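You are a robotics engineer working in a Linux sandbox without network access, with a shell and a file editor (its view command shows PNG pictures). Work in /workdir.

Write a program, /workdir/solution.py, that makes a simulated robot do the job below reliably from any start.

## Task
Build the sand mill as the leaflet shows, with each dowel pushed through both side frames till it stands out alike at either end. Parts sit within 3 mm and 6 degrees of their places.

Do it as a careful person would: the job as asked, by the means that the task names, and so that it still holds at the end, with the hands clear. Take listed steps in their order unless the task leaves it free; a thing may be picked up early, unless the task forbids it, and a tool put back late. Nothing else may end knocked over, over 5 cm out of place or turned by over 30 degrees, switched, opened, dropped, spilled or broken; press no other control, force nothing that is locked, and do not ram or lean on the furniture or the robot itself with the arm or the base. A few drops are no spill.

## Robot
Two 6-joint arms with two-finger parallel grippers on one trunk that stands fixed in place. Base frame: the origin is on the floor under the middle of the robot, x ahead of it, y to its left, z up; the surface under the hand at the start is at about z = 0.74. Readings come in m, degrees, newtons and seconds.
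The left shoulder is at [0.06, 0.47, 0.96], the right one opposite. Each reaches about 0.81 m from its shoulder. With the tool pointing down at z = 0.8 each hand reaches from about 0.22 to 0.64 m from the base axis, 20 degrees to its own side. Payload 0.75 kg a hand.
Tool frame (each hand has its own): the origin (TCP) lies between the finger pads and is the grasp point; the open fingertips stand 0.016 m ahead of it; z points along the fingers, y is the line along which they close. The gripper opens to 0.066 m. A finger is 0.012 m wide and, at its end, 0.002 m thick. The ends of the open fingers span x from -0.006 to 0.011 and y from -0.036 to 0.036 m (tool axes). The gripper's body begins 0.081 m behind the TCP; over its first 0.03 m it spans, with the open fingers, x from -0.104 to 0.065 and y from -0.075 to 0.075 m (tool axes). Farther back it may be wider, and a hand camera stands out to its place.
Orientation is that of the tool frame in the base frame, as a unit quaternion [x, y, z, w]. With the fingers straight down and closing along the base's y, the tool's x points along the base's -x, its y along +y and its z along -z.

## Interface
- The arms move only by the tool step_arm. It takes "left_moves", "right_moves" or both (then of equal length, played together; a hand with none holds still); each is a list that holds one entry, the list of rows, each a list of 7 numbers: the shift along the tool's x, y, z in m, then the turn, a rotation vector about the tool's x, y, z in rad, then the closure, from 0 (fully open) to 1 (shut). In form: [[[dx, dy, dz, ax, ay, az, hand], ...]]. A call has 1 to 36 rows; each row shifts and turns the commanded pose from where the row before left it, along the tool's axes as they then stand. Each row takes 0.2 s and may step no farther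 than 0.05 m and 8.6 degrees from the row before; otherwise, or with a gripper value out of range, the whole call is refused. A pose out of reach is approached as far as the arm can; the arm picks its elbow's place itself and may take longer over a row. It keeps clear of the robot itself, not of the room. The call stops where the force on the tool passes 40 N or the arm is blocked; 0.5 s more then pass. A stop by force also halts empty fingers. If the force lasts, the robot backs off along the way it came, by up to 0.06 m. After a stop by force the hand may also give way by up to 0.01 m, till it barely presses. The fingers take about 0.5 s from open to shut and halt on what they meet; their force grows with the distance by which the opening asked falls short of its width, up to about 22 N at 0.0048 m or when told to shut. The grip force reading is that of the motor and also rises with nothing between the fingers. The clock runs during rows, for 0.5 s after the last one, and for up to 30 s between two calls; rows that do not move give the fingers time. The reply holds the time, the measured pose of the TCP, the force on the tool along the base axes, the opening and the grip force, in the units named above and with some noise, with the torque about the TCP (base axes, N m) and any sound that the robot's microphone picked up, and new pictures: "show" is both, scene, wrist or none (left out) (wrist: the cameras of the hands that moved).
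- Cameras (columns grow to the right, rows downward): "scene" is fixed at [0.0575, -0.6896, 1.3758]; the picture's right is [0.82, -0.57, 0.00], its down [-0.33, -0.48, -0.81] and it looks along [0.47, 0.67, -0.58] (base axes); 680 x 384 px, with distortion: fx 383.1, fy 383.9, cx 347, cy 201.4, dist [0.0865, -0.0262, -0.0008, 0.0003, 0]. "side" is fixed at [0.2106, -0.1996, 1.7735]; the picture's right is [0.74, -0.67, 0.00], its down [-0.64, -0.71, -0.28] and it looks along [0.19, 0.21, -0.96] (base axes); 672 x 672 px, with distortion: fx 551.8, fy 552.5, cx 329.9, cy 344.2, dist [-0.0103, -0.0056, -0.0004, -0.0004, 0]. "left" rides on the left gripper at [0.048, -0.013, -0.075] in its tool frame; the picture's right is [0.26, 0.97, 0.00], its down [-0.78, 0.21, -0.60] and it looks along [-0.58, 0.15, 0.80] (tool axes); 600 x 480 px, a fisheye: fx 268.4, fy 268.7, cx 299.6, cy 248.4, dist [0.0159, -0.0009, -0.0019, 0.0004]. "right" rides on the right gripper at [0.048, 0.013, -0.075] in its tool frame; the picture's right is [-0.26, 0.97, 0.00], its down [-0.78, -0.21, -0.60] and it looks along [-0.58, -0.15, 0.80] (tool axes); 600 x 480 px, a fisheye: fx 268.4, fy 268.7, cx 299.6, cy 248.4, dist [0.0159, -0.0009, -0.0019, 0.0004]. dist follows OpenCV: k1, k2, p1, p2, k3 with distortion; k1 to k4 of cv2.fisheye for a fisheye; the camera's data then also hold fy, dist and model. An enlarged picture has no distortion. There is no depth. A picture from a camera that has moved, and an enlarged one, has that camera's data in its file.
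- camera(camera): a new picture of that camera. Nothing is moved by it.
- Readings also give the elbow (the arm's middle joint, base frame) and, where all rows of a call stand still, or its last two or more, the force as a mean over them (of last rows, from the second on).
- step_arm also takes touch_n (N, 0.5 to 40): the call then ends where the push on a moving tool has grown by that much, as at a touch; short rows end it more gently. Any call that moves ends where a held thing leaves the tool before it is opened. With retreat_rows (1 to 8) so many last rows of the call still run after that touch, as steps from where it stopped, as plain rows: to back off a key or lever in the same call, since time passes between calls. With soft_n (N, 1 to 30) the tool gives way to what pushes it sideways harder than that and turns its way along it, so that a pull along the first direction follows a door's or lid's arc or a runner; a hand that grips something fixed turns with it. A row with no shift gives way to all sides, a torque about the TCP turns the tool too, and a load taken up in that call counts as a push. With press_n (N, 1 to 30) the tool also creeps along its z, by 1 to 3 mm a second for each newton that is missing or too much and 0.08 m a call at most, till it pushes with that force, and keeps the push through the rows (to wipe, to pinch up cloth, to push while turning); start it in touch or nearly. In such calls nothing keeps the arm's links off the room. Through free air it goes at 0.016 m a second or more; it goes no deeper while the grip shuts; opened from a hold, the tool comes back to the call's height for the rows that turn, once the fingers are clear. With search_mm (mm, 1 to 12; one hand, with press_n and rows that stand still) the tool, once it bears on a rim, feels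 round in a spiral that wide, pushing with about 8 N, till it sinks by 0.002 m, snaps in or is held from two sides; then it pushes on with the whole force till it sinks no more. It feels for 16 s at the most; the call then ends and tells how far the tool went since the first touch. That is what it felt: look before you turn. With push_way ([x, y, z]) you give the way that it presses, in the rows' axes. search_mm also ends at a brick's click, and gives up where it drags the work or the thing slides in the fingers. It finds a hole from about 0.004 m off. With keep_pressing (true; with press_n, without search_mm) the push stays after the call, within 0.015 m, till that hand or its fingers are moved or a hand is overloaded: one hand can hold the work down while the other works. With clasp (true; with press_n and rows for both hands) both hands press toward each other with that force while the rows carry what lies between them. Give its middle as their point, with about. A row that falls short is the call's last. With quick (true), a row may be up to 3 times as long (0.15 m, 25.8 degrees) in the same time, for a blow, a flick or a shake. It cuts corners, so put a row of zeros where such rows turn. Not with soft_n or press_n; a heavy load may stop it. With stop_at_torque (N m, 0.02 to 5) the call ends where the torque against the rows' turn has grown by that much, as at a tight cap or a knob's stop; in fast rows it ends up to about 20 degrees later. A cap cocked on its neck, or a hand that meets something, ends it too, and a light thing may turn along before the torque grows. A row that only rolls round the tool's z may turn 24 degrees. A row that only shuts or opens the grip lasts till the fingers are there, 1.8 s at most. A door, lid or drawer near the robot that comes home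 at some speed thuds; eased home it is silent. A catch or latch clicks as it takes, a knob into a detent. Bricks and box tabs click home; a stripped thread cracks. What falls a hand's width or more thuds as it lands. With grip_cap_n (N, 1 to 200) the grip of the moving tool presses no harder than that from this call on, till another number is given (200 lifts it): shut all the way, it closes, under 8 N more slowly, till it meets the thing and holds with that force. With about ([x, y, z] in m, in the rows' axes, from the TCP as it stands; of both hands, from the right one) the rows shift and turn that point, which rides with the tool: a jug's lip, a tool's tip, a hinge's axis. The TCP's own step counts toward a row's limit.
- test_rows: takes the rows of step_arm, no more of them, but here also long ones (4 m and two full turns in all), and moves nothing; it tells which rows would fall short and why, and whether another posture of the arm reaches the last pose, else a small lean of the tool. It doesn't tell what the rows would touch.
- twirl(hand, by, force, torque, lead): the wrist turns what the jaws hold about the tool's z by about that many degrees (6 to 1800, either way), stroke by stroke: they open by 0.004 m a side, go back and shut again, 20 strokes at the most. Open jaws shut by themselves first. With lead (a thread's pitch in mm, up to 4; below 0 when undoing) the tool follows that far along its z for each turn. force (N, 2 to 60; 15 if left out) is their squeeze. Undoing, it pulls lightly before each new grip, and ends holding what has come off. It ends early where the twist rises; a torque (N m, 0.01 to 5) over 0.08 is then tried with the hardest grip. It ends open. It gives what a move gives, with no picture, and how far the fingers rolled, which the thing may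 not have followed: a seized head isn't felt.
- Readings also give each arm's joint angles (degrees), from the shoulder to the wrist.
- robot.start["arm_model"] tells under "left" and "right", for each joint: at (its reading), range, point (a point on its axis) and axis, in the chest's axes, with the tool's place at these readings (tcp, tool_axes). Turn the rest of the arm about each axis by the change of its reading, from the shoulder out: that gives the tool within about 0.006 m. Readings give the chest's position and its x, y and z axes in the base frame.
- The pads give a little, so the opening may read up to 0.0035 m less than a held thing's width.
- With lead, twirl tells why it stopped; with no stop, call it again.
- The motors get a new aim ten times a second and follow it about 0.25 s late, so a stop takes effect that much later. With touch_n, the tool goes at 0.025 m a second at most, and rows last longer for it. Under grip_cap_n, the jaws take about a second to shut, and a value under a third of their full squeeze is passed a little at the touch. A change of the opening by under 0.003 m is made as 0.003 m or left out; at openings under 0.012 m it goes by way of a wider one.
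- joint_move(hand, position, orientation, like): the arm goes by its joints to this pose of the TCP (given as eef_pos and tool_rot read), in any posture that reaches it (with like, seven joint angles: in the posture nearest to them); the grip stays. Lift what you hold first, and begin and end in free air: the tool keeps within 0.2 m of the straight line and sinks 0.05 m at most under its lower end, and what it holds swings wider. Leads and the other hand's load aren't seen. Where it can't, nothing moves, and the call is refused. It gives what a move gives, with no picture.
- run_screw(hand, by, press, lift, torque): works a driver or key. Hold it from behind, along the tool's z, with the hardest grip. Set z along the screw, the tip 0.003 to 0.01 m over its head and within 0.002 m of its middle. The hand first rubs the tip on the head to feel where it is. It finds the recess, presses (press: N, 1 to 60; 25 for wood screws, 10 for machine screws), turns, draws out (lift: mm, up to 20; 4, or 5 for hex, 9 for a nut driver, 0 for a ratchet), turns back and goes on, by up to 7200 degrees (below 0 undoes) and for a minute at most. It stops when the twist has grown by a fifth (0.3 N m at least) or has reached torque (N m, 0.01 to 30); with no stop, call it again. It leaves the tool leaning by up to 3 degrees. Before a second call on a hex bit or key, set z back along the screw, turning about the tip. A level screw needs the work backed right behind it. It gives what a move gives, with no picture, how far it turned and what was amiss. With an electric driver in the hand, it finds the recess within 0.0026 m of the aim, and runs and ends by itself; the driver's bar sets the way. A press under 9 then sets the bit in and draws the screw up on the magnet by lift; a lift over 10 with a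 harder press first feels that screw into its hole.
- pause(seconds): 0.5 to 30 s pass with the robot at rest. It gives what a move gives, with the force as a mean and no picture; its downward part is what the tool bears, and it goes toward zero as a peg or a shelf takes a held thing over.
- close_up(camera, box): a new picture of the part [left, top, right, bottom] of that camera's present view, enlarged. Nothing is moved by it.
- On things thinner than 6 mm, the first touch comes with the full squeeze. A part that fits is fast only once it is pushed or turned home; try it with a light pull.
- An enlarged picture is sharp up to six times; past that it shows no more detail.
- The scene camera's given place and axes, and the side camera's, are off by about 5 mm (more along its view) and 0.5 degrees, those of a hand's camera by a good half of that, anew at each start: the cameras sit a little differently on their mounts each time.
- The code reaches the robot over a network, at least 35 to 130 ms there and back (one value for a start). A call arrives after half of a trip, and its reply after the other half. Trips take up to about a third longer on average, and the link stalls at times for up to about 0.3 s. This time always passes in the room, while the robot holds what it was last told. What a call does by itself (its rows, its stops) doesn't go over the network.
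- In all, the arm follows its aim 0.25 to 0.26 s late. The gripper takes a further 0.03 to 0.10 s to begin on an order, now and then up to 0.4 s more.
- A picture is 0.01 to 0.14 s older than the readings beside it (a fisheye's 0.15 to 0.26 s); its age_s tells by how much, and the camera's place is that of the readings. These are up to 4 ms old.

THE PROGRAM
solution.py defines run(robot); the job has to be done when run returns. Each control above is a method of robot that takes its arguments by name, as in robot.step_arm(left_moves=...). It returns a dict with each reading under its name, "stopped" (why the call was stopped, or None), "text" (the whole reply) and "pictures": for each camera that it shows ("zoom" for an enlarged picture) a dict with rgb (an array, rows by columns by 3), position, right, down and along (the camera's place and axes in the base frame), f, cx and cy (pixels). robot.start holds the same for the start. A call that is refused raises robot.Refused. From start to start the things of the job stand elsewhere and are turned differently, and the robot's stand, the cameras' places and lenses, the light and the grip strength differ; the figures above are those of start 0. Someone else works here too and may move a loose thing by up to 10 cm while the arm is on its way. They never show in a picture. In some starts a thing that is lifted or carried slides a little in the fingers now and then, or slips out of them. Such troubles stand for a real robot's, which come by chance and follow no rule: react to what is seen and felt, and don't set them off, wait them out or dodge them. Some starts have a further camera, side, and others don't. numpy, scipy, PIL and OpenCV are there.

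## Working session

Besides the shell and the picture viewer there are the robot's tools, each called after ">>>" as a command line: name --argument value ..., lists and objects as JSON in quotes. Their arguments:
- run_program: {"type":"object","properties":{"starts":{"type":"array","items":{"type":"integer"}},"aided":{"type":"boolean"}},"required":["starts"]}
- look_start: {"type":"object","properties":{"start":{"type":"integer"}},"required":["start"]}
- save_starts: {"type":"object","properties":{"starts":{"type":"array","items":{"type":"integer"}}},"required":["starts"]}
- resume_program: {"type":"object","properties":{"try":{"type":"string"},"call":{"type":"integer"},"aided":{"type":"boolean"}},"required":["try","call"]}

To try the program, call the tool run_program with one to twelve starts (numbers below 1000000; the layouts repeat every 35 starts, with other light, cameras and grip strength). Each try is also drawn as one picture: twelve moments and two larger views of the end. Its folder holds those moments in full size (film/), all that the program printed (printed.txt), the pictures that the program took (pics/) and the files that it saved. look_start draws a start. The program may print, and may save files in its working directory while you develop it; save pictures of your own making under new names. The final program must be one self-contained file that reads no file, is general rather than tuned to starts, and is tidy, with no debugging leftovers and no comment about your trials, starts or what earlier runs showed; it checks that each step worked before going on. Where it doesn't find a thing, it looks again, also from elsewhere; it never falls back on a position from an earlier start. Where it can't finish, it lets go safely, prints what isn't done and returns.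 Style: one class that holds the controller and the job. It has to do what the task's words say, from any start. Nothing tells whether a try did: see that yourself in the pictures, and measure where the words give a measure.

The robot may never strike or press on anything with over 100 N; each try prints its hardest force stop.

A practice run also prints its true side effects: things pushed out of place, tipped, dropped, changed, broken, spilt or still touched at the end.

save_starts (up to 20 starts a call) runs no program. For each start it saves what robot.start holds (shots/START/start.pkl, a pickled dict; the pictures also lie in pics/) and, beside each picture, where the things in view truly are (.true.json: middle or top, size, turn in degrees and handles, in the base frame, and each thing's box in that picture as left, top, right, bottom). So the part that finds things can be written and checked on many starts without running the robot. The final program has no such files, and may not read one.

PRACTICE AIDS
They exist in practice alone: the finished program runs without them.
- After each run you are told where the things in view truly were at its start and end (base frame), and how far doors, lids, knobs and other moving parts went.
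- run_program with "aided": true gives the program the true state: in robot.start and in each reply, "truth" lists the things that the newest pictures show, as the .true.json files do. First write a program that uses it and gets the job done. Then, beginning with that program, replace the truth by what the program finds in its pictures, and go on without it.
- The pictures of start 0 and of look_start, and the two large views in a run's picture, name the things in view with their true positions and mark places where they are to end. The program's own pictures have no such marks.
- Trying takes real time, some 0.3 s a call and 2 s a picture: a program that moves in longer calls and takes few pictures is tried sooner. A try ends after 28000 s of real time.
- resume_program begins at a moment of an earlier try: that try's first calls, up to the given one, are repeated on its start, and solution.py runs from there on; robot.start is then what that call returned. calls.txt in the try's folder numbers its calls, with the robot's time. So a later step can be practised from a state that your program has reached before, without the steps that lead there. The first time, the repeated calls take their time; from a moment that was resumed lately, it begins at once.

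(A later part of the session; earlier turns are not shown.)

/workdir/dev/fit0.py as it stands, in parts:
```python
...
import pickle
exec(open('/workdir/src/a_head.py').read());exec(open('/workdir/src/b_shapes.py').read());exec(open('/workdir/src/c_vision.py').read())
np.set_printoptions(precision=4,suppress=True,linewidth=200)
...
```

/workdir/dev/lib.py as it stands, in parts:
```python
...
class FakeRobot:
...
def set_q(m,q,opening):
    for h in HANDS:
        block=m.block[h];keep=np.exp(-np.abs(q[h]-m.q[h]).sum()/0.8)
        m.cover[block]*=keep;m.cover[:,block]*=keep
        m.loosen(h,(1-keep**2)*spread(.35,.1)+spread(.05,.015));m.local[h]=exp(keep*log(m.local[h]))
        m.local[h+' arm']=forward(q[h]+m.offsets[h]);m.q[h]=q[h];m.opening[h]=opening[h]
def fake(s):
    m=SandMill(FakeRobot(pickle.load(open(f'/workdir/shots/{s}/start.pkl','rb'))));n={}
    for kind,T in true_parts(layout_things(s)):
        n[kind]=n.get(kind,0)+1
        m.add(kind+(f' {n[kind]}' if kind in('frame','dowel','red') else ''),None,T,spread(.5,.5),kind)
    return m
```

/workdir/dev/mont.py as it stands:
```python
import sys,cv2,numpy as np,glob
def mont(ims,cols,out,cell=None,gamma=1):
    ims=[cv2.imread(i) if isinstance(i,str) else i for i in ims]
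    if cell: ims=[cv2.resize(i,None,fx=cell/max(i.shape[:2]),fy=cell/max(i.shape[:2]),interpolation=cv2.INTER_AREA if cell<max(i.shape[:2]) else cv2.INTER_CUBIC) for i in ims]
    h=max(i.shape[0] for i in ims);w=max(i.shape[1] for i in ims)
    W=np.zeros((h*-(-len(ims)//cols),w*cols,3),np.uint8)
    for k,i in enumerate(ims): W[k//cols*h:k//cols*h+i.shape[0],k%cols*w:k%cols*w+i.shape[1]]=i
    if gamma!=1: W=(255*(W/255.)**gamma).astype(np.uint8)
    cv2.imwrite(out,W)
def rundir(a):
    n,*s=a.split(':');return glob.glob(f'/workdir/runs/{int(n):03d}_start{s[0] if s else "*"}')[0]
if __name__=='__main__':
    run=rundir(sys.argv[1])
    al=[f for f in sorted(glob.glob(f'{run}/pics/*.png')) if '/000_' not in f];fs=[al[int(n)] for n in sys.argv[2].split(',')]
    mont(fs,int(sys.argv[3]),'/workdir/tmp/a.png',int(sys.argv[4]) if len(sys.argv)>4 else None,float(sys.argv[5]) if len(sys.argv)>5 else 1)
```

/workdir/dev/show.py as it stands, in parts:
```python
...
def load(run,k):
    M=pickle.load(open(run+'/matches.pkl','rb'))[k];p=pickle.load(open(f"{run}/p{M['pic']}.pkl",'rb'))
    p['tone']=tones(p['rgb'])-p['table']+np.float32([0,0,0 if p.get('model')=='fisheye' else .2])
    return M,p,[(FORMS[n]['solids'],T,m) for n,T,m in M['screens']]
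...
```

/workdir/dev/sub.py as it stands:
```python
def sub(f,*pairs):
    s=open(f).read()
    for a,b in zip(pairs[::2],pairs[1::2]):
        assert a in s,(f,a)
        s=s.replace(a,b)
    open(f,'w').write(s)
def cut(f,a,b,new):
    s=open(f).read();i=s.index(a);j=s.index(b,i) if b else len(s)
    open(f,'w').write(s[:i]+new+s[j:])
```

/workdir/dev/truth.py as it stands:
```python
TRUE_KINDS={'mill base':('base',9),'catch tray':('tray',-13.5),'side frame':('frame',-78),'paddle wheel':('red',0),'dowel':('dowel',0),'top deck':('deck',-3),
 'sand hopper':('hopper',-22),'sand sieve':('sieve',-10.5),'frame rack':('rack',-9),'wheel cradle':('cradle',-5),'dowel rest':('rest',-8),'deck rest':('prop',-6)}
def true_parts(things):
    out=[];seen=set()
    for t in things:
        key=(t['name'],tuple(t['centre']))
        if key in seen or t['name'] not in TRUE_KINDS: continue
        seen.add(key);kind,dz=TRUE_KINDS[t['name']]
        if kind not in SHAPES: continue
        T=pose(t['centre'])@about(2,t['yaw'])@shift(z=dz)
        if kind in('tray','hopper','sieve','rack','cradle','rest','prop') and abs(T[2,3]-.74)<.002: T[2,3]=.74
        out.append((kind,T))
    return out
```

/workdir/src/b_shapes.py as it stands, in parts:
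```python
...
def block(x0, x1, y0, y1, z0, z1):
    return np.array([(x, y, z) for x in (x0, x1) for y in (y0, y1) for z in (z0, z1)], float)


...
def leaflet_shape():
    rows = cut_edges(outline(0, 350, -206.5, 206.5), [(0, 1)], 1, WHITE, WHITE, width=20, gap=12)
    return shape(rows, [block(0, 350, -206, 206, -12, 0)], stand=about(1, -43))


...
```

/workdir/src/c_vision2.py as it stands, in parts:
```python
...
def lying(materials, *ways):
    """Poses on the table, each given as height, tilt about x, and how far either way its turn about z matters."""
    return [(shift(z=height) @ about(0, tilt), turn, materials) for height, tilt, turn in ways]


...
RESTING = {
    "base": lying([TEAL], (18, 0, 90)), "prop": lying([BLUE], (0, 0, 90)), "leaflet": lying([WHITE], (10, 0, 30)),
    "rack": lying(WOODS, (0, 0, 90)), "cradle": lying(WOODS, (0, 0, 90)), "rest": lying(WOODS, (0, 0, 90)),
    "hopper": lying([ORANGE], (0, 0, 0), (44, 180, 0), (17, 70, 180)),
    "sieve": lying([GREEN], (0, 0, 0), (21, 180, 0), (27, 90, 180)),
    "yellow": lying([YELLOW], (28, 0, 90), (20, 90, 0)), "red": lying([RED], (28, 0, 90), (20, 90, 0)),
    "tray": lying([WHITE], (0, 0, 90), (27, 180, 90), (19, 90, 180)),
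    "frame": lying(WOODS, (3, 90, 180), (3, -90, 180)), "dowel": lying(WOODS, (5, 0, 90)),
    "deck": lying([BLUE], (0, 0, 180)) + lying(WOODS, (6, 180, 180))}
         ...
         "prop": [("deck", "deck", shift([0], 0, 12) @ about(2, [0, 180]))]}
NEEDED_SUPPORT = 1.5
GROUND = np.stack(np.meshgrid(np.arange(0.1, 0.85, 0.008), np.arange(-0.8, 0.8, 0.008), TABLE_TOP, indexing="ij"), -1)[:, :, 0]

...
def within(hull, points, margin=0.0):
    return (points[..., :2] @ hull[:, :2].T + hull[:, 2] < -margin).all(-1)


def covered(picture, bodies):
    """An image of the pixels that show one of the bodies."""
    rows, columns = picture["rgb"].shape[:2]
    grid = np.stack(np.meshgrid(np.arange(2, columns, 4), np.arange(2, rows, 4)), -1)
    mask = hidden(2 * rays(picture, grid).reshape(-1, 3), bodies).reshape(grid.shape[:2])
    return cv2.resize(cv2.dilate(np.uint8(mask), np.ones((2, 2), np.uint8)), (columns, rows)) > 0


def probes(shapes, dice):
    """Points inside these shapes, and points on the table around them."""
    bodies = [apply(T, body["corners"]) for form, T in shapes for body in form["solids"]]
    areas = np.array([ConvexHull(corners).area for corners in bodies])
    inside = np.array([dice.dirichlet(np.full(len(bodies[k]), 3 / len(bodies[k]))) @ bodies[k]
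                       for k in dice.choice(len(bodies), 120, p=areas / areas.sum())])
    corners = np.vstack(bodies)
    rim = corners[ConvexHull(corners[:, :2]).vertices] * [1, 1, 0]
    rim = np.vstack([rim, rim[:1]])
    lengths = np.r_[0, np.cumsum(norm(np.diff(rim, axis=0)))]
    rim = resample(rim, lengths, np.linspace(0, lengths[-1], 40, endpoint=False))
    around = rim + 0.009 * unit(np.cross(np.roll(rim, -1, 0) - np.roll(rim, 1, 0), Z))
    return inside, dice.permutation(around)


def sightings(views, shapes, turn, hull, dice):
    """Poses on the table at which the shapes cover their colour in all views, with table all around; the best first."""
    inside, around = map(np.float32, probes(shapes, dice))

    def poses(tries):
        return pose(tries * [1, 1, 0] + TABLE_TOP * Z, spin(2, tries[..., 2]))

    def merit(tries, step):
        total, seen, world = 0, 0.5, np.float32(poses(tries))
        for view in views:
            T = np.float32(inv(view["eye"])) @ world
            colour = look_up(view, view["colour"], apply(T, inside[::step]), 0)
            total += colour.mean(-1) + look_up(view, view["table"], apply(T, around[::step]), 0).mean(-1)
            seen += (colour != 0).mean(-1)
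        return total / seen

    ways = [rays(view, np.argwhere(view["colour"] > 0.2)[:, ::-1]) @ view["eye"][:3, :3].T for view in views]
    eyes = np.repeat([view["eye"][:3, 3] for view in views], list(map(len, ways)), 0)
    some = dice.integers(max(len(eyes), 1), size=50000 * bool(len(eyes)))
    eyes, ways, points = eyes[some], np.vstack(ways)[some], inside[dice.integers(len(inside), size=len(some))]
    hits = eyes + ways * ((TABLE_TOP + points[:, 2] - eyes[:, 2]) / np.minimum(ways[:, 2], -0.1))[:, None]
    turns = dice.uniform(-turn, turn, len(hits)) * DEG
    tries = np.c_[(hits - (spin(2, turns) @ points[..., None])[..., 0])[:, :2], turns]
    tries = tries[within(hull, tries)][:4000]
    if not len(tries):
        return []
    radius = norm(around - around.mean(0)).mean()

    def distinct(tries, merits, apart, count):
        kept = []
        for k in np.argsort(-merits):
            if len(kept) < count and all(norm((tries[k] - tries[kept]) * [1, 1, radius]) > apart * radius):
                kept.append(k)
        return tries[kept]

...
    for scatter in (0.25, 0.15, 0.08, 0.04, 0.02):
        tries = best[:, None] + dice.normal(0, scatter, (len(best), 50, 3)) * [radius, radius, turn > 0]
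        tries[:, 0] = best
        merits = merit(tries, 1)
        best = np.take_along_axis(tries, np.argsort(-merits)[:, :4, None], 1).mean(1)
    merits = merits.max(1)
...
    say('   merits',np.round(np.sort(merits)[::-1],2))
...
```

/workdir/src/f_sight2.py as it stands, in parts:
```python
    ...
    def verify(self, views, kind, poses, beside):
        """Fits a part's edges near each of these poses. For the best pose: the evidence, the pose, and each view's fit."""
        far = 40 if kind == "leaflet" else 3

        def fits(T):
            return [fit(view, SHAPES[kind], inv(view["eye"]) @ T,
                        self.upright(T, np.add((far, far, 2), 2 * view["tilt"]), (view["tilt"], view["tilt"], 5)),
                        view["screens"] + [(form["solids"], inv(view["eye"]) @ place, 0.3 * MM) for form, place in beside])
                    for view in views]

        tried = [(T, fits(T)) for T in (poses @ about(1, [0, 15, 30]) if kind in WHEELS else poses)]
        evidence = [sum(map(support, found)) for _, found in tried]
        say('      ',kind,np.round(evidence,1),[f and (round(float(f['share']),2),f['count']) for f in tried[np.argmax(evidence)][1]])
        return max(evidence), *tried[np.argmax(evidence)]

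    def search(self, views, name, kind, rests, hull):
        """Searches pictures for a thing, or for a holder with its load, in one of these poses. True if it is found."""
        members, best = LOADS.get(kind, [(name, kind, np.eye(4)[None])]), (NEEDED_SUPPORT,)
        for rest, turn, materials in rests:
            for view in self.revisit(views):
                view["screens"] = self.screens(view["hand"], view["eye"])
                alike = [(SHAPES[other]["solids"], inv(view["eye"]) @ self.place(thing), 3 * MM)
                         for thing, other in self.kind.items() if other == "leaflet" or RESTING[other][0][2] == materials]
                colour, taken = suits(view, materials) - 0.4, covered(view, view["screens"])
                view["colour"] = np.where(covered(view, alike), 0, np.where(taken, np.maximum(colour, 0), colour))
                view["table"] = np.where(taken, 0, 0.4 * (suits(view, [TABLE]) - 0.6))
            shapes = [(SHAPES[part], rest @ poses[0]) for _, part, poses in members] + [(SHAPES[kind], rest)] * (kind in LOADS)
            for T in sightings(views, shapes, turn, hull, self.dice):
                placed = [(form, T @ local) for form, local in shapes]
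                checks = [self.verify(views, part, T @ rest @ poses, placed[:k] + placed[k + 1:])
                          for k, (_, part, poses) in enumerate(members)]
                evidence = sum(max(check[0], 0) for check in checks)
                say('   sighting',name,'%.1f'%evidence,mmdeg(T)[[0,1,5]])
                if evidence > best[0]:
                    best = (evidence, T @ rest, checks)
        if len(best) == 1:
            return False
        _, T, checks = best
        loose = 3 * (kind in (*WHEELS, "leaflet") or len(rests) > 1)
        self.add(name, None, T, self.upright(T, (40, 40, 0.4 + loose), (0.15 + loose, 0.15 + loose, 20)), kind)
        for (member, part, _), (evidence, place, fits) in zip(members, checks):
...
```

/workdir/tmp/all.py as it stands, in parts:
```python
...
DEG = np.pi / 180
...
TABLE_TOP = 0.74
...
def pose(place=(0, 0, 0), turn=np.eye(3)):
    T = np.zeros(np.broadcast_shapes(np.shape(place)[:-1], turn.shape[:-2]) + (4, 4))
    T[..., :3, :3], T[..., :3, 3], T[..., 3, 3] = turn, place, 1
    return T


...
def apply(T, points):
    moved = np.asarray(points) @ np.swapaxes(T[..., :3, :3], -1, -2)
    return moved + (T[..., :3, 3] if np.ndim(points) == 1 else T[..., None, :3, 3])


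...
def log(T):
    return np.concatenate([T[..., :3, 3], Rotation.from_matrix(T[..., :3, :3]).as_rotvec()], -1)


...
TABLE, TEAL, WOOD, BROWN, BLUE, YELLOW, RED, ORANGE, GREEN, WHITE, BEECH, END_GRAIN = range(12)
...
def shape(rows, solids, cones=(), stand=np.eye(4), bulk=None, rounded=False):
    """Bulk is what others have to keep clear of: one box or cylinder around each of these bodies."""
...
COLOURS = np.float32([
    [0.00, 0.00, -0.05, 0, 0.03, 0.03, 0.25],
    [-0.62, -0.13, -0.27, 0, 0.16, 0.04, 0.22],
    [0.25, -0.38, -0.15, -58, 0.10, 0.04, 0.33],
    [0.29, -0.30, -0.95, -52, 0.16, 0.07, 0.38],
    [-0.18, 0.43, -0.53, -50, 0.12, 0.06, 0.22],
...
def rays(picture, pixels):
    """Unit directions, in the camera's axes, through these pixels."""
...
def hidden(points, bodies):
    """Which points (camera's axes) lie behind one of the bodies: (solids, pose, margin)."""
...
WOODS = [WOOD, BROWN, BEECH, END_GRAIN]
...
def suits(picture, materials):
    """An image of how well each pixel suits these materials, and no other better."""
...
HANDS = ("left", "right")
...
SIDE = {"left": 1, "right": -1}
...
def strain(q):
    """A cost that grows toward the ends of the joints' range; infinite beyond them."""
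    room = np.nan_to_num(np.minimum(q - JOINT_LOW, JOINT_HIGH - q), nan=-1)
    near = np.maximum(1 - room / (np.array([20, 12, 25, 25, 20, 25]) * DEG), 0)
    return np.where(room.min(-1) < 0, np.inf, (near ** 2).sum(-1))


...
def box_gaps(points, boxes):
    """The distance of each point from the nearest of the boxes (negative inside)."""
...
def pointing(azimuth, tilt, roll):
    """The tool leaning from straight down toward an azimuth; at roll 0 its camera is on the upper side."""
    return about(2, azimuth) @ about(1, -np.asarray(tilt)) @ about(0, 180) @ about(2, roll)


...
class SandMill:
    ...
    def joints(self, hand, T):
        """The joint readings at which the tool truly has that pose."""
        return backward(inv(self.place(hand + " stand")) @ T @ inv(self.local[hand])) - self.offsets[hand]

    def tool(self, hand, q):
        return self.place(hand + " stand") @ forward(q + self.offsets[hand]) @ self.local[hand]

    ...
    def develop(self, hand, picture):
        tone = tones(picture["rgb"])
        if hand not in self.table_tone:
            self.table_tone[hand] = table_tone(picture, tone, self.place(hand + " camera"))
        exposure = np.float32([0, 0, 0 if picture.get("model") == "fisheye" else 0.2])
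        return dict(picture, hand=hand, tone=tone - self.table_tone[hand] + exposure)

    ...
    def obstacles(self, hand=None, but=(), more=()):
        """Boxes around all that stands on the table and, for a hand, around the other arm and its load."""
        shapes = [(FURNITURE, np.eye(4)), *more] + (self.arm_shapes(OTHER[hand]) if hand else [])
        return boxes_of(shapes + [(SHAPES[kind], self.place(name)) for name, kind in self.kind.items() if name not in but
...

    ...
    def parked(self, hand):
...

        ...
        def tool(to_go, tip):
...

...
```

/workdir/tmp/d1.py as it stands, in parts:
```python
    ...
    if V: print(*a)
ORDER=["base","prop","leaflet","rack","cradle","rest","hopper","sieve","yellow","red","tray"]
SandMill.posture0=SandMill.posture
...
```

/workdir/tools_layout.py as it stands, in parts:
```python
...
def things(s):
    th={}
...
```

View /workdir/tmp/a.png

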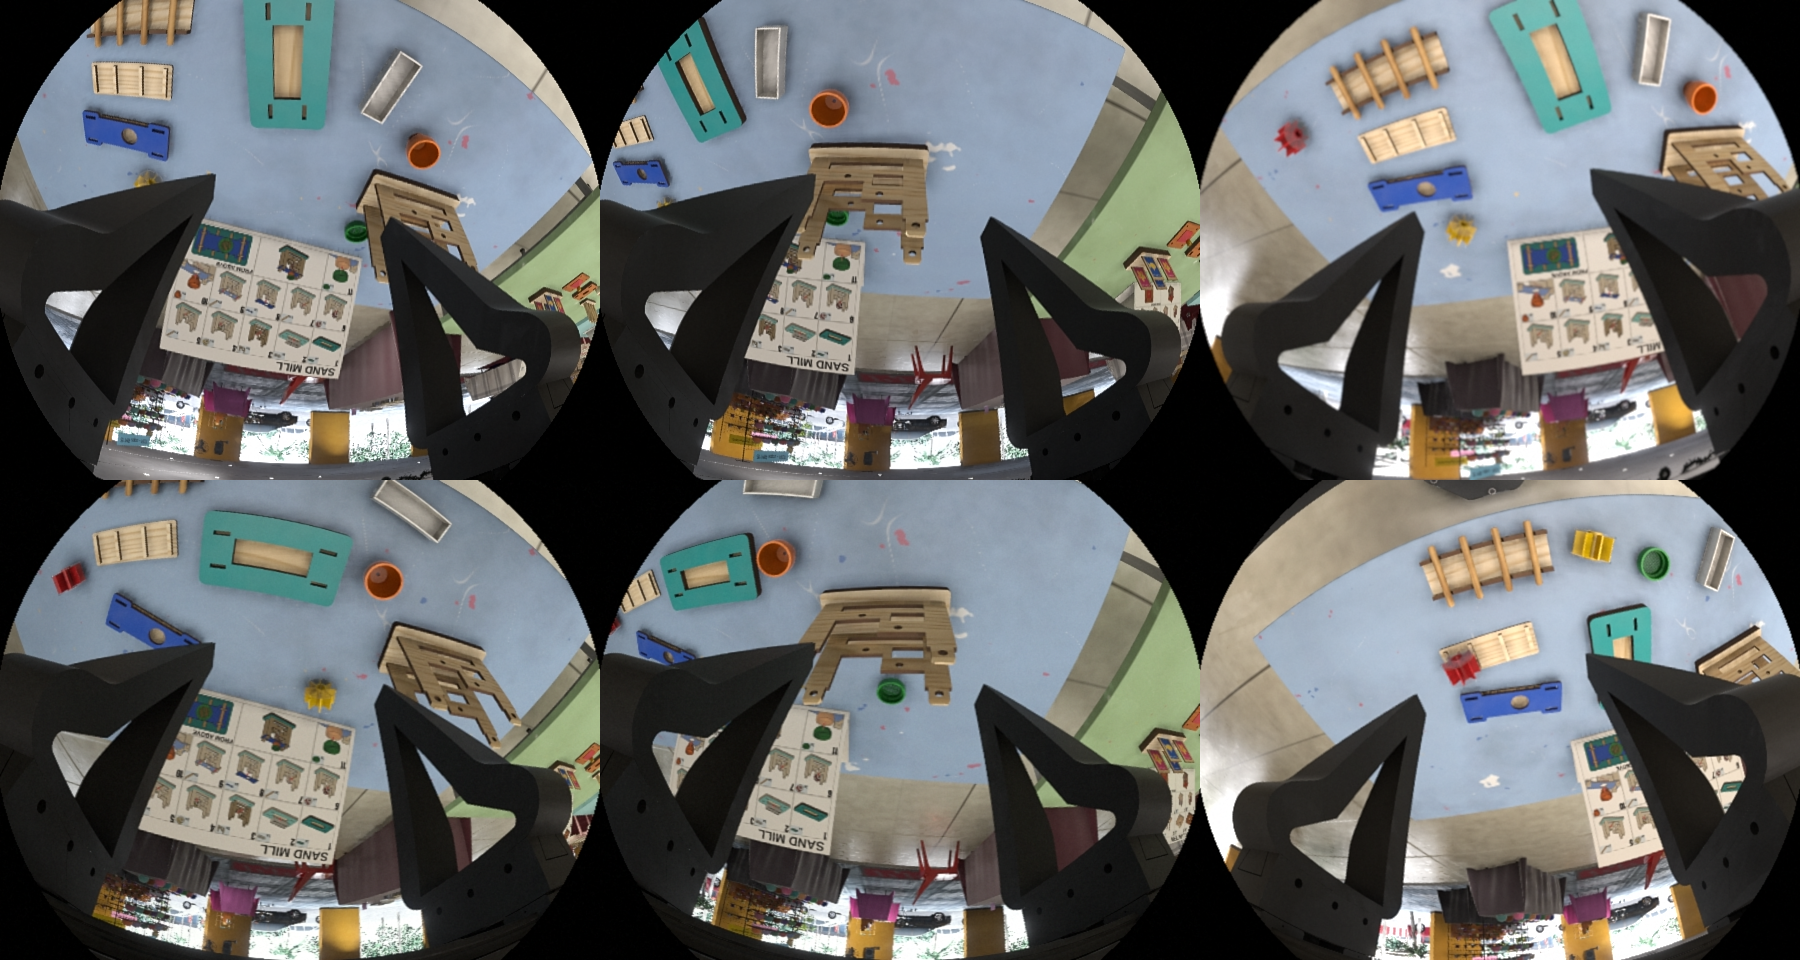

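```bash
cd /workdir && cat > tmp/e.py <<'E'
exec(open('dev/sub.py').read())
sub('src/c_vision2.py','def sightings(views, shapes, turn, hull, dice):','def sightings(views, shapes, turn, hull, boxes, dice):',
'''Poses on the table at which the shapes cover their colour in all views, with table all around; the best first.''',
'''Poses on the table, with their merit: the shapes cover their colour, with table all around, and lie in no box.''',
'        return total / seen\n','        return total / seen - (box_gaps(apply(world, inside[::2 * step]), boxes) < 0).mean(-1)\n',
'''        return tries[kept]
''','''        return kept
''','best = distinct(tries, merit(tries, 4), 0.7, 12)','best = tries[distinct(tries, merit(tries, 4), 0.7, 12)]',
'''    good = merits > max(0.1, 0.5 * merits.max())
''','','''    return poses(distinct(best[good], merits[good], 0.3, 8))''','''    return [(merits[k], poses(best[k])) for k in distinct(best, merits, 0.3, 8) if merits[k] > max(0.08, merits.max() / 2)]''',
'NEEDED_SUPPORT = 1.5','NEEDED_SUPPORT = 0.4')
sub('src/f_sight2.py','for T in sightings(views, shapes, turn, hull, self.dice)','for merit, T in sightings(views, shapes, turn, hull, self.obstacles(), self.dice)',
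'evidence = sum(max(check[0], 0)','evidence = merit * sum(max(check[0], 0)',"'%.1f'%evidence,","'%.1f m%.2f'%(evidence,merit),")
sub('src/b_shapes.py','block(0, 350, -206, 206, -12, 0)','block(0, 350, -206, 206, -30, 0)')
sub('tmp/d1.py','"rack","cradle","rest","hopper","sieve","yellow","red","tray"','"rack","hopper","sieve","yellow","red","rest","cradle","tray"')
E
python3 tmp/e.py
export OMP_NUM_THREADS=1 OPENBLAS_NUM_THREADS=1; python3 tmp/d1.py 0 1 3 4 5 v > tmp/o1 & python3 tmp/d1.py 6 7 8 9 10 11 v >tmp/o2; wait; cat tmp/o1 tmp/o2 | grep -E "^[0-9]"; cat tmp/o1 tmp/o2 | python3 -c "
import sys,re,collections,numpy as np
R=collections.defaultdict(list);cur=collections.defaultdict(list)
for l in sys.stdin:
    w=l.replace('[',' ').replace(']',' ').split()
    if w[0]=='sighting': cur[w[1]].append((float(w[2]),float(w[3][1:]),float(w[4]),float(w[5])))
    elif l[0].isdigit():
        for k,v in cur.items():
            b=max(v);o=max([x for x in v if np.hypot(x[2]-b[2],x[3]-b[3])>(70 if k!='leaflet' else 250)],default=(0,0));R[k].append('%.1f(%.2f)/%.1f'%(b[0],b[1],o[0]))
        cur.clear()
for k in R: print(k,*R[k])
"
```

```text
0 18 18s med 0.9 [] leaflet [745. 109. 752.   0.   2.  -2.] red 5mm 3d table [ 260. -592.] [844. 696.]
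1 18 20s med 2.6 [] leaflet [746. -22. 747.   0.   1.  -3.] table [ 260. -648.] [844. 648.]
3 17 16s med 7.7 ['leaflet'] table [ 212. -640.] [844. 656.]
4 18 19s med 5.8 [] leaflet [742. -70. 749.   0.   1.   0.] table [ 252. -696.] [844. 600.]
5 18 19s med 1.5 [] leaflet [767. 209. 749.  -0.   0.   2.] table [ 300. -544.] [844. 744.]
6 18 18s med 4.3 [] leaflet [684.   5. 747.  -1.   2. -12.] table [ 260. -600.] [844. 696.]
7 17 17s med 4.6 [] leaflet [676.  59. 753.  -0.   3.  -4.] table [ 204. -600.] [844. 696.]
8 18 18s med 1.9 [] leaflet [719. -63. 751.  -0.   1.  -5.] tray 5mm 6d table [ 252. -648.] [844. 648.]
9 18 16s med 4.9 [] leaflet [743. -43. 751.   0.   1.  -6.] table [ 252. -696.] [844. 600.]
10 18 18s med 2.7 [] leaflet [ 681. -124.  750.    1.    2.    2.] yellow 3mm 3d table [ 204. -744.] [844. 552.]
11 18 14s med 4.2 [] leaflet [649.  72. 747.  -3.  -1.   4.] tray 789mm 58d table [ 212. -552.] [844. 744.]
base 2.0(0.34)/0.0 2.2(0.35)/0.0 1.6(0.28)/0.0 1.5(0.35)/0.3 1.9(0.31)/0.0 1.5(0.26)/0.0 2.4(0.35)/0.0 2.5(0.36)/0.0 2.0(0.32)/0.0 1.8(0.32)/0.0 2.2(0.35)/0.0
prop 21.3(0.50)/0.0 20.1(0.48)/0.0 17.1(0.47)/0.0 17.6(0.48)/0.0 16.0(0.44)/0.0 22.0(0.49)/0.0 19.8(0.48)/0.0 15.7(0.46)/0.0 11.9(0.41)/0.0 15.9(0.46)/0.0 24.7(0.50)/0.0
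leaflet 5.2(0.33)/0.0 6.3(0.38)/0.0 0.0(0.41)/0.0 7.0(0.37)/0.0 6.2(0.34)/0.0 5.4(0.34)/0.0 4.8(0.34)/0.0 6.0(0.37)/0.0 2.7(0.34)/0.0 0.8(0.28)/0.3 3.9(0.36)/0.0
rack 32.4(0.52)/0.0 38.8(0.52)/0.0 33.5(0.53)/0.0 34.9(0.51)/0.0 23.3(0.48)/0.0 31.2(0.49)/0.0 38.0(0.49)/1.2 39.6(0.52)/0.0 41.0(0.48)/0.0 47.3(0.52)/0.0 30.0(0.46)/2.7
hopper 4.1(0.45)/0.0 4.6(0.47)/0.0 1.7(0.44)/0.0 4.0(0.44)/0.0 3.2(0.46)/0.0 2.8(0.43)/0.0 2.8(0.45)/0.0 9.5(0.54)/0.0 2.8(0.46)/0.0 3.5(0.46)/0.0 2.6(0.45)/0.0
sieve 7.3(0.50)/0.0 3.0(0.46)/0.0 4.8(0.53)/0.0 4.4(0.57)/0.0 4.7(0.57)/0.0 4.7(0.51)/0.0 7.8(0.54)/0.0 4.1(0.57)/0.0 10.5(0.56)/0.0 3.1(0.56)/0.0 3.6(0.49)/0.0
yellow 6.3(0.48)/0.0 3.9(0.50)/0.0 4.0(0.46)/0.0 1.9(0.50)/0.0 5.1(0.48)/0.0 6.6(0.55)/0.0 8.2(0.55)/0.0 6.8(0.56)/0.0 5.5(0.52)/0.0 4.8(0.51)/0.0 6.2(0.53)/0.0
red 2.3(0.53)/0.0 10.4(0.55)/0.0 9.7(0.57)/0.0 11.3(0.56)/0.0 7.7(0.42)/0.0 3.9(0.49)/0.0 4.9(0.52)/0.0 10.7(0.54)/0.0 2.1(0.49)/0.0 4.3(0.53)/0.0 4.6(0.52)/0.0
rest 10.6(0.63)/0.0 10.3(0.63)/0.0 7.7(0.56)/0.3 12.4(0.62)/0.0 21.3(0.65)/0.0 11.6(0.63)/3.1 4.5(0.57)/0.0 11.6(0.63)/1.8 9.6(0.65)/0.0 8.5(0.57)/0.0 7.7(0.59)/0.4
cradle 10.2(0.67)/0.0 11.0(0.66)/0.0 8.5(0.65)/0.0 11.0(0.67)/0.0 13.9(0.66)/0.0 11.9(0.68)/0.0 9.5(0.66)/0.0 11.6(0.69)/0.0 10.7(0.68)/0.0 8.1(0.64)/0.0 11.6(0.66)/0.0
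tray 2.7(0.55)/0.0 4.6(0.57)/0.7 3.6(0.53)/0.0 6.1(0.59)/0.0 3.6(0.55)/0.0 4.8(0.59)/0.0 3.0(0.55)/0.0 4.8(0.58)/0.2 5.2(0.58)/0.0 5.4(0.56)/0.0 1.0(0.40)/0.9
```

```bash
cd /workdir && python3 -c "
import sys;sys.path.insert(0,'.')
from tools_layout import things
for s in range(35):
    t=[x for x in things(s) if x['name']=='leaflet']
    print(s,[ (x.get('centre'),x.get('size'),x.get('yaw'),x.get('tilt')) for x in t[:1]])
" | head -36; cat tmp/o1 | awk '/ leaflet \[|ing leaflet|^[0-9]/' | awk '/^[0-9]/{if($1==3)printf "%s%s\n",b,$1; b=""; next}{b=b $0 "\n"}' | cut -c1-150 | grep sighting
```

```text
0 []
1 []
2 []
3 []
4 []
5 []
6 []
7 []
8 []
9 []
10 []
11 []
12 []
13 []
14 []
15 []
16 []
17 []
18 []
19 []
20 []
21 []
22 []
23 []
24 []
25 []
26 []
27 []
28 []
29 []
30 []
31 []
32 []
33 []
34 []
   sighting leaflet 0.0 m0.41 [ 658.3 -692.2   29.5]
   sighting leaflet 0.0 m0.39 [ 860.9 -553.1  -58.4]
   sighting leaflet 0.0 m0.36 [ 612.5 -664.3  -19. ]
   sighting leaflet 0.0 m0.32 [ 655.  -498.4    3.3]
   sighting leaflet 0.0 m0.32 [723.1 137.5 -42.4]
   sighting leaflet 0.0 m0.32 [690.8  73.6 -37.4]
   sighting leaflet 0.0 m0.32 [ 352.2 -738.2  -10.7]
   sighting leaflet 0.0 m0.31 [ 835.  -478.6   44.5]
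```

```bash
cd /workdir && cat > tmp/e.py <<'E'
exec(open('dev/sub.py').read())
sub('src/c_vision2.py','np.arange(0.1, 0.85, 0.008)','np.arange(0.1, 1.0, 0.008)')
cut('src/c_vision2.py','def covered(','def probes(','''def coarse(picture, test):
    """An image of the pixels whose rays (camera's axes) pass a test, and of their neighbours."""
    rows, columns = picture["rgb"].shape[:2]
    grid = np.stack(np.meshgrid(np.arange(2, columns, 4), np.arange(2, rows, 4)), -1)
    mask = test(rays(picture, grid).reshape(-1, 3)).reshape(grid.shape[:2])
    return cv2.resize(cv2.dilate(np.uint8(mask), np.ones((2, 2), np.uint8)), (columns, rows)) > 0


def covered(picture, bodies):
    return coarse(picture, lambda ways: hidden(2 * ways, bodies))


def at_height(eyes, ways, height):
    """Where rays come down to that height over the table."""
    return eyes + ways * ((TABLE_TOP + height - eyes[..., 2]) / np.minimum(ways[:, 2], -0.01))[:, None]


def off_table(picture, hull):
    eye = picture["eye"]
    return coarse(picture, lambda ways: ~within(hull, at_height(eye[:3, 3], ways @ eye[:3, :3].T, 0)))


''')
sub('src/c_vision2.py','''    hits = eyes + ways * ((TABLE_TOP + points[:, 2] - eyes[:, 2]) / np.minimum(ways[:, 2], -0.1))[:, None]
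    turns = dice.uniform(-turn, turn, len(hits)) * DEG
    tries = np.c_[(hits - ''','''    turns = dice.uniform(-turn, turn, len(some)) * DEG
    tries = np.c_[(at_height(eyes, ways, points[:, 2]) - ''')
sub('src/f_sight2.py','''np.where(covered(view, alike), 0, np.where(taken, np.maximum(colour, 0), colour))''','''np.where(covered(view, alike) | off_table(view, hull), 0, np.where(taken, colour.clip(0), colour))''','far = 40 if','far = 15 if')
E
python3 tmp/e.py
cat > tmp/d3.sh <<'E'
export OMP_NUM_THREADS=1 OPENBLAS_NUM_THREADS=1; python3 tmp/d1.py 0 1 3 4 5 v > tmp/o1 & python3 tmp/d1.py 6 7 8 9 10 11 v >tmp/o2; wait; cat tmp/o1 tmp/o2 | grep -E "^[0-9]"; cat tmp/o1 tmp/o2 | python3 -c "
import sys,re,collections,numpy as np
R=collections.defaultdict(list);cur=collections.defaultdict(list)
for l in sys.stdin:
    w=l.replace('[',' ').replace(']',' ').split()
    if w[0]=='sighting': cur[w[1]].append((float(w[2]),float(w[3][1:]),float(w[4]),float(w[5])))
    elif l[0].isdigit():
        for k,v in cur.items():
            b=max(v);o=max([x for x in v if np.hypot(x[2]-b[2],x[3]-b[3])>(70 if k!='leaflet' else 250)],default=(0,0));R[k].append('%.1f(%.2f)/%.1f'%(b[0],b[1],o[0]))
        cur.clear()
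for k in sys.argv[1:]: print(k,*R[k])
" $@
E
bash tmp/d3.sh leaflet tray rack
```

```text
0 18 18s med 2.7 [] leaflet [750. 110. 751.  -0.   1.  -3.] red 5mm 3d table [ 260. -592.] [996. 696.]
1 18 20s med 2.8 [] leaflet [749. -99. 746.   0.   0.   6.] table [ 260. -648.] [996. 648.]
3 17 19s med 6.9 ['leaflet'] table [ 212. -640.] [956. 656.]
4 18 19s med 9.0 [] leaflet [741. -79. 749.   0.   1.  -0.] table [ 244. -704.] [996. 592.]
5 17 19s med 1.9 ['leaflet'] table [ 300. -552.] [996. 744.]
6 18 18s med 5.2 [] leaflet [687.  21. 747.  -0.   2. -12.] table [ 260. -600.] [996. 696.]
7 17 18s med 4.7 [] leaflet [672.  61. 757.  -0.   3.  -4.] table [ 204. -600.] [956. 704.]
8 18 21s med 2.5 [] leaflet [737. -63. 744.  -1.  -1. -12.] table [ 252. -648.] [996. 648.]
9 18 18s med 3.2 [] leaflet [762. -26. 739.   0.  -2.  -5.] table [ 252. -696.] [996. 600.]
10 17 17s med 1.7 ['leaflet'] table [ 204. -744.] [940. 552.]
11 18 15s med 5.2 [] leaflet [691. -13. 746.   0.   1.  17.] table [ 212. -552.] [956. 744.]
leaflet 4.0(0.20)/0.0 2.6(0.18)/0.0 0.1(0.15)/0.0 3.4(0.19)/0.0 0.0(0.23)/0.0 2.8(0.18)/0.0 2.0(0.17)/0.0 1.4(0.16)/0.0 2.7(0.19)/0.0 2.1(0.21)/0.0
tray 2.7(0.54)/0.0 4.7(0.56)/0.0 3.6(0.53)/0.0 6.1(0.58)/1.7 4.1(0.55)/2.1 3.6(0.59)/1.1 3.0(0.54)/0.2 4.7(0.58)/0.0 5.3(0.58)/0.0 5.5(0.56)/0.2 1.1(0.57)/0.2
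rack 31.4(0.51)/0.0 39.3(0.53)/0.0 33.4(0.53)/0.0 34.8(0.51)/0.0 23.3(0.49)/0.0 31.0(0.49)/0.0 38.8(0.49)/0.3 40.0(0.53)/0.0 40.5(0.48)/0.6 47.5(0.53)/0.0 27.9(0.46)/2.8
```

```bash
cd /workdir && cat > tmp/d4.py <<'E'
import sys
exec(open('/workdir/dev/lib.py').read())
ims=[]
for s,k in ((3,1),(5,5),(10,1)):
    L=pickle.load(open(f'/workdir/runs/015_start{s}/log.pkl','rb'));m=SandMill(FakeRobot(L['start']))
    for j in (k//4*4,k):
        p=L['pics'][j];set_q(m,p['q'],p['opening']);v=m.develop(p['hand'],p)
    a=suits(v,[WHITE]);ims.append(np.vstack([p['rgb'][:320,:,::-1],np.uint8(np.dstack([suits(v,[TABLE]),a,suits(v,WOODS)])*255)[:320]]))
cv2.imwrite('/workdir/tmp/a.png',np.hstack(ims))
E
python3 tmp/d4.py
```

```text
(no output)
```

View /workdir/tmp/a.png

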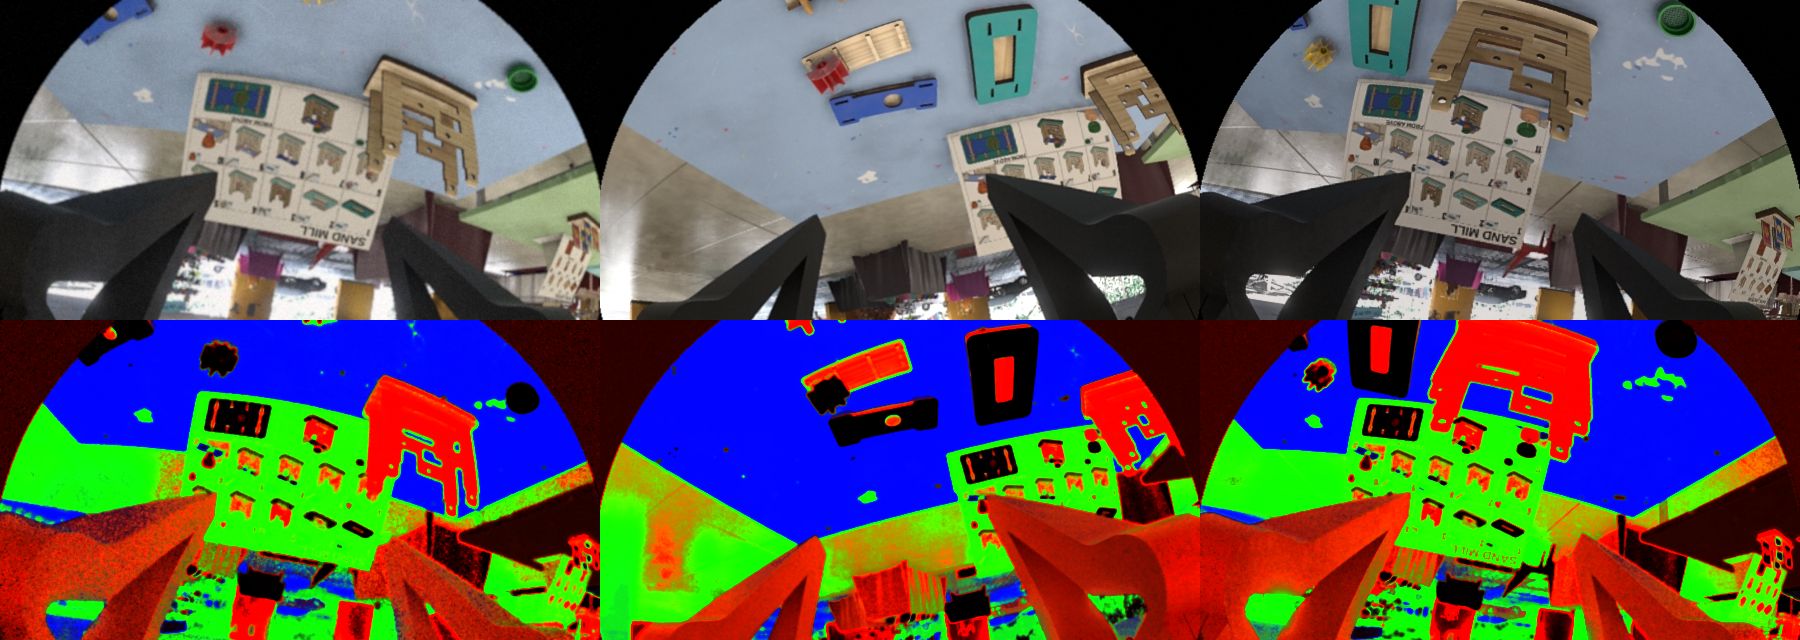

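```bash
cd /workdir && cat > tmp/e.py <<'E'
exec(open('dev/sub.py').read())
sub('src/c_vision2.py','''"prop": lying([BLUE], (0, 0, 90)), "leaflet": lying([WHITE], (10, 0, 30)),''','''"prop": lying([BLUE], (0, 0, 90)),''',
'''    "frame": lying(WOODS''','''    "leaflet": lying(list(range(1, len(COLOURS))), (10, 0, 30)),
    "frame": lying(WOODS''')
sub('src/f_sight2.py','''if other == "leaflet" or RESTING[other][0][2] == materials]''','''if {*RESTING[other][0][2]} & {*materials}]''')
sub('tmp/d1.py','"leaflet","rack","hopper","sieve","yellow","red","rest","cradle","tray"','"rack","hopper","sieve","yellow","red","rest","cradle","leaflet","tray"')
E
python3 tmp/e.py; bash tmp/d3.sh leaflet tray rack sieve hopper yellow
```

```text
0 18 18s med 2.6 [] red 5mm 3d leaflet [748. 111. 751.  -0.   1.  -1.] table [ 260. -592.] [996. 696.]
1 18 20s med 3.1 [] leaflet [748. -98. 747.   0.   1.   6.] table [ 260. -648.] [996. 648.]
3 18 21s med 8.6 [] deck 11mm 0d leaflet [679.  70. 744.  -2.   1.   2.] table [ 212. -640.] [956. 656.]
4 18 18s med 9.2 [] dowel 1 10mm 0d leaflet [743. -80. 747.   0.   0.  -1.] table [ 244. -704.] [996. 592.]
5 18 21s med 2.2 [] leaflet [768. 127. 751.  -0.   1.   3.] table [ 300. -552.] [996. 744.]
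6 18 19s med 5.5 [] leaflet [683.  12. 749.   0.   2. -12.] table [ 260. -600.] [996. 696.]
7 17 19s med 2.8 [] leaflet [663.  61. 750.   0.   2.   7.] table [ 204. -600.] [956. 704.]
8 18 19s med 1.8 [] leaflet [730. -62. 748.   0.   0. -12.] tray 4mm 6d table [ 252. -648.] [996. 648.]
9 18 18s med 1.8 [] leaflet [756. -26. 745.   0.  -1.  -5.] table [ 252. -696.] [996. 600.]
10 18 19s med 1.8 [] leaflet [679. -34. 751.   0.   2.   1.] table [ 204. -744.] [940. 552.]
11 18 18s med 5.0 [] leaflet [668.  59. 748.  -3.   0.  11.] tray 11mm 1d table [ 212. -552.] [956. 744.]
leaflet 6.4(0.30)/0.0 4.6(0.33)/0.0 4.5(0.30)/0.0 5.6(0.31)/0.0 1.5(0.34)/0.0 6.3(0.37)/0.0 4.0(0.30)/0.0 5.1(0.31)/0.0 3.2(0.31)/0.0 3.0(0.26)/0.0 4.4(0.31)/0.0
tray 3.3(0.54)/0.0 4.8(0.56)/0.3 3.6(0.53)/0.3 6.1(0.59)/0.4 4.0(0.55)/0.1 4.8(0.59)/1.0 2.9(0.54)/0.0 5.2(0.58)/0.0 5.3(0.58)/0.0 5.3(0.56)/0.4 1.0(0.46)/0.0
rack 32.7(0.51)/0.2 38.9(0.53)/0.0 33.6(0.53)/0.4 34.7(0.51)/0.0 23.0(0.48)/0.0 28.6(0.49)/0.0 37.6(0.48)/1.2 39.5(0.53)/0.1 42.5(0.49)/0.4 47.3(0.52)/0.2 29.5(0.45)/2.7
sieve 8.2(0.50)/0.0 3.1(0.47)/0.0 5.0(0.53)/0.0 4.5(0.58)/0.0 5.0(0.53)/0.0 4.6(0.52)/0.0 7.2(0.53)/0.0 4.1(0.58)/0.0 10.5(0.56)/0.0 2.6(0.57)/0.0 3.6(0.50)/0.0
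hopper 4.4(0.45)/0.0 4.5(0.46)/0.0 1.9(0.45)/0.0 4.0(0.44)/0.0 3.2(0.46)/0.0 2.8(0.43)/0.0 3.2(0.47)/0.0 9.7(0.55)/0.0 2.8(0.45)/0.0 3.5(0.46)/0.0 2.7(0.45)/0.0
yellow 6.4(0.49)/0.0 3.5(0.50)/0.0 3.8(0.46)/0.0 1.7(0.48)/0.0 5.2(0.48)/0.0 6.4(0.54)/0.0 8.2(0.54)/0.0 6.3(0.54)/0.0 5.6(0.53)/0.0 5.2(0.50)/0.0 6.9(0.52)/0.0
```

```bash
cd /workdir
cat > tmp/t1.py <<'E'
exec(open('/workdir/dev/lib.py').read())
np.set_printoptions(precision=2)
m=fake(0)
for h in HANDS:
    print(h,m.tool(h,m.parked(h))[:3,3],m.tool(h,m.parked(h))[:3,2])
    s=SIDE[h]
    for p,az,tilt in (((.34,.06,1.06),0,3),((.32,.06,1.05),0,5),((.38,.08,1.1),0,38),((.38,.38,1.1),0,38),((.32,.42,1.05),0,5),((.30,.42,1.03),0,5)):
        for roll in (180,):
            q=m.joints(h,pose((p[0],p[1]*s,p[2]))@pointing(az*s,tilt,roll));print(p,tilt,np.degrees(q),strain(q))
E
python3 tmp/t1.py
```

```text
left [0.28 0.53 1.15] [ 0.55  0.15 -0.82]
(0.34, 0.06, 1.06) 3 [-56.67  29.12  48.11   2.55 101.11 -56.14] 3.0982891989311206e-05
(0.32, 0.06, 1.05) 5 [-59.38  24.62  57.52   4.32  95.29 -58.89] 0.0
(0.38, 0.08, 1.1) 38 [-63.19  15.56  69.78  34.22  77.71 -65.56] 0.0
(0.38, 0.38, 1.1) 38 [-24.52 -27.05 116.46  17.85  56.5  -29.85] 0.0
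(0.32, 0.42, 1.05) 5 [-11.62 -21.03 113.41   1.01  82.72 -11.71] 0.0
(0.3, 0.42, 1.03) 5 [-12.64 -24.56 120.04   1.11  79.64 -12.79] 0.0
right [ 0.28 -0.53  1.15] [ 0.55 -0.15 -0.82]
(0.34, 0.06, 1.06) 3 [ 56.68  29.17  48.02  -2.55 101.15  56.15] 5.352984718240966e-05
(0.32, 0.06, 1.05) 5 [59.39 24.67 57.45 -4.32 95.32 58.9 ] 0.0
(0.38, 0.08, 1.1) 38 [ 63.2   15.6   69.73 -34.22  77.73  65.56] 0.0
(0.38, 0.38, 1.1) 38 [ 24.57 -27.03 116.45 -17.88  56.51  29.91] 0.0
(0.32, 0.42, 1.05) 5 [ 11.67 -21.02 113.4   -1.02  82.72  11.75] 0.0
(0.3, 0.42, 1.03) 5 [ 12.68 -24.55 120.03  -1.11  79.64  12.84] 0.0
```

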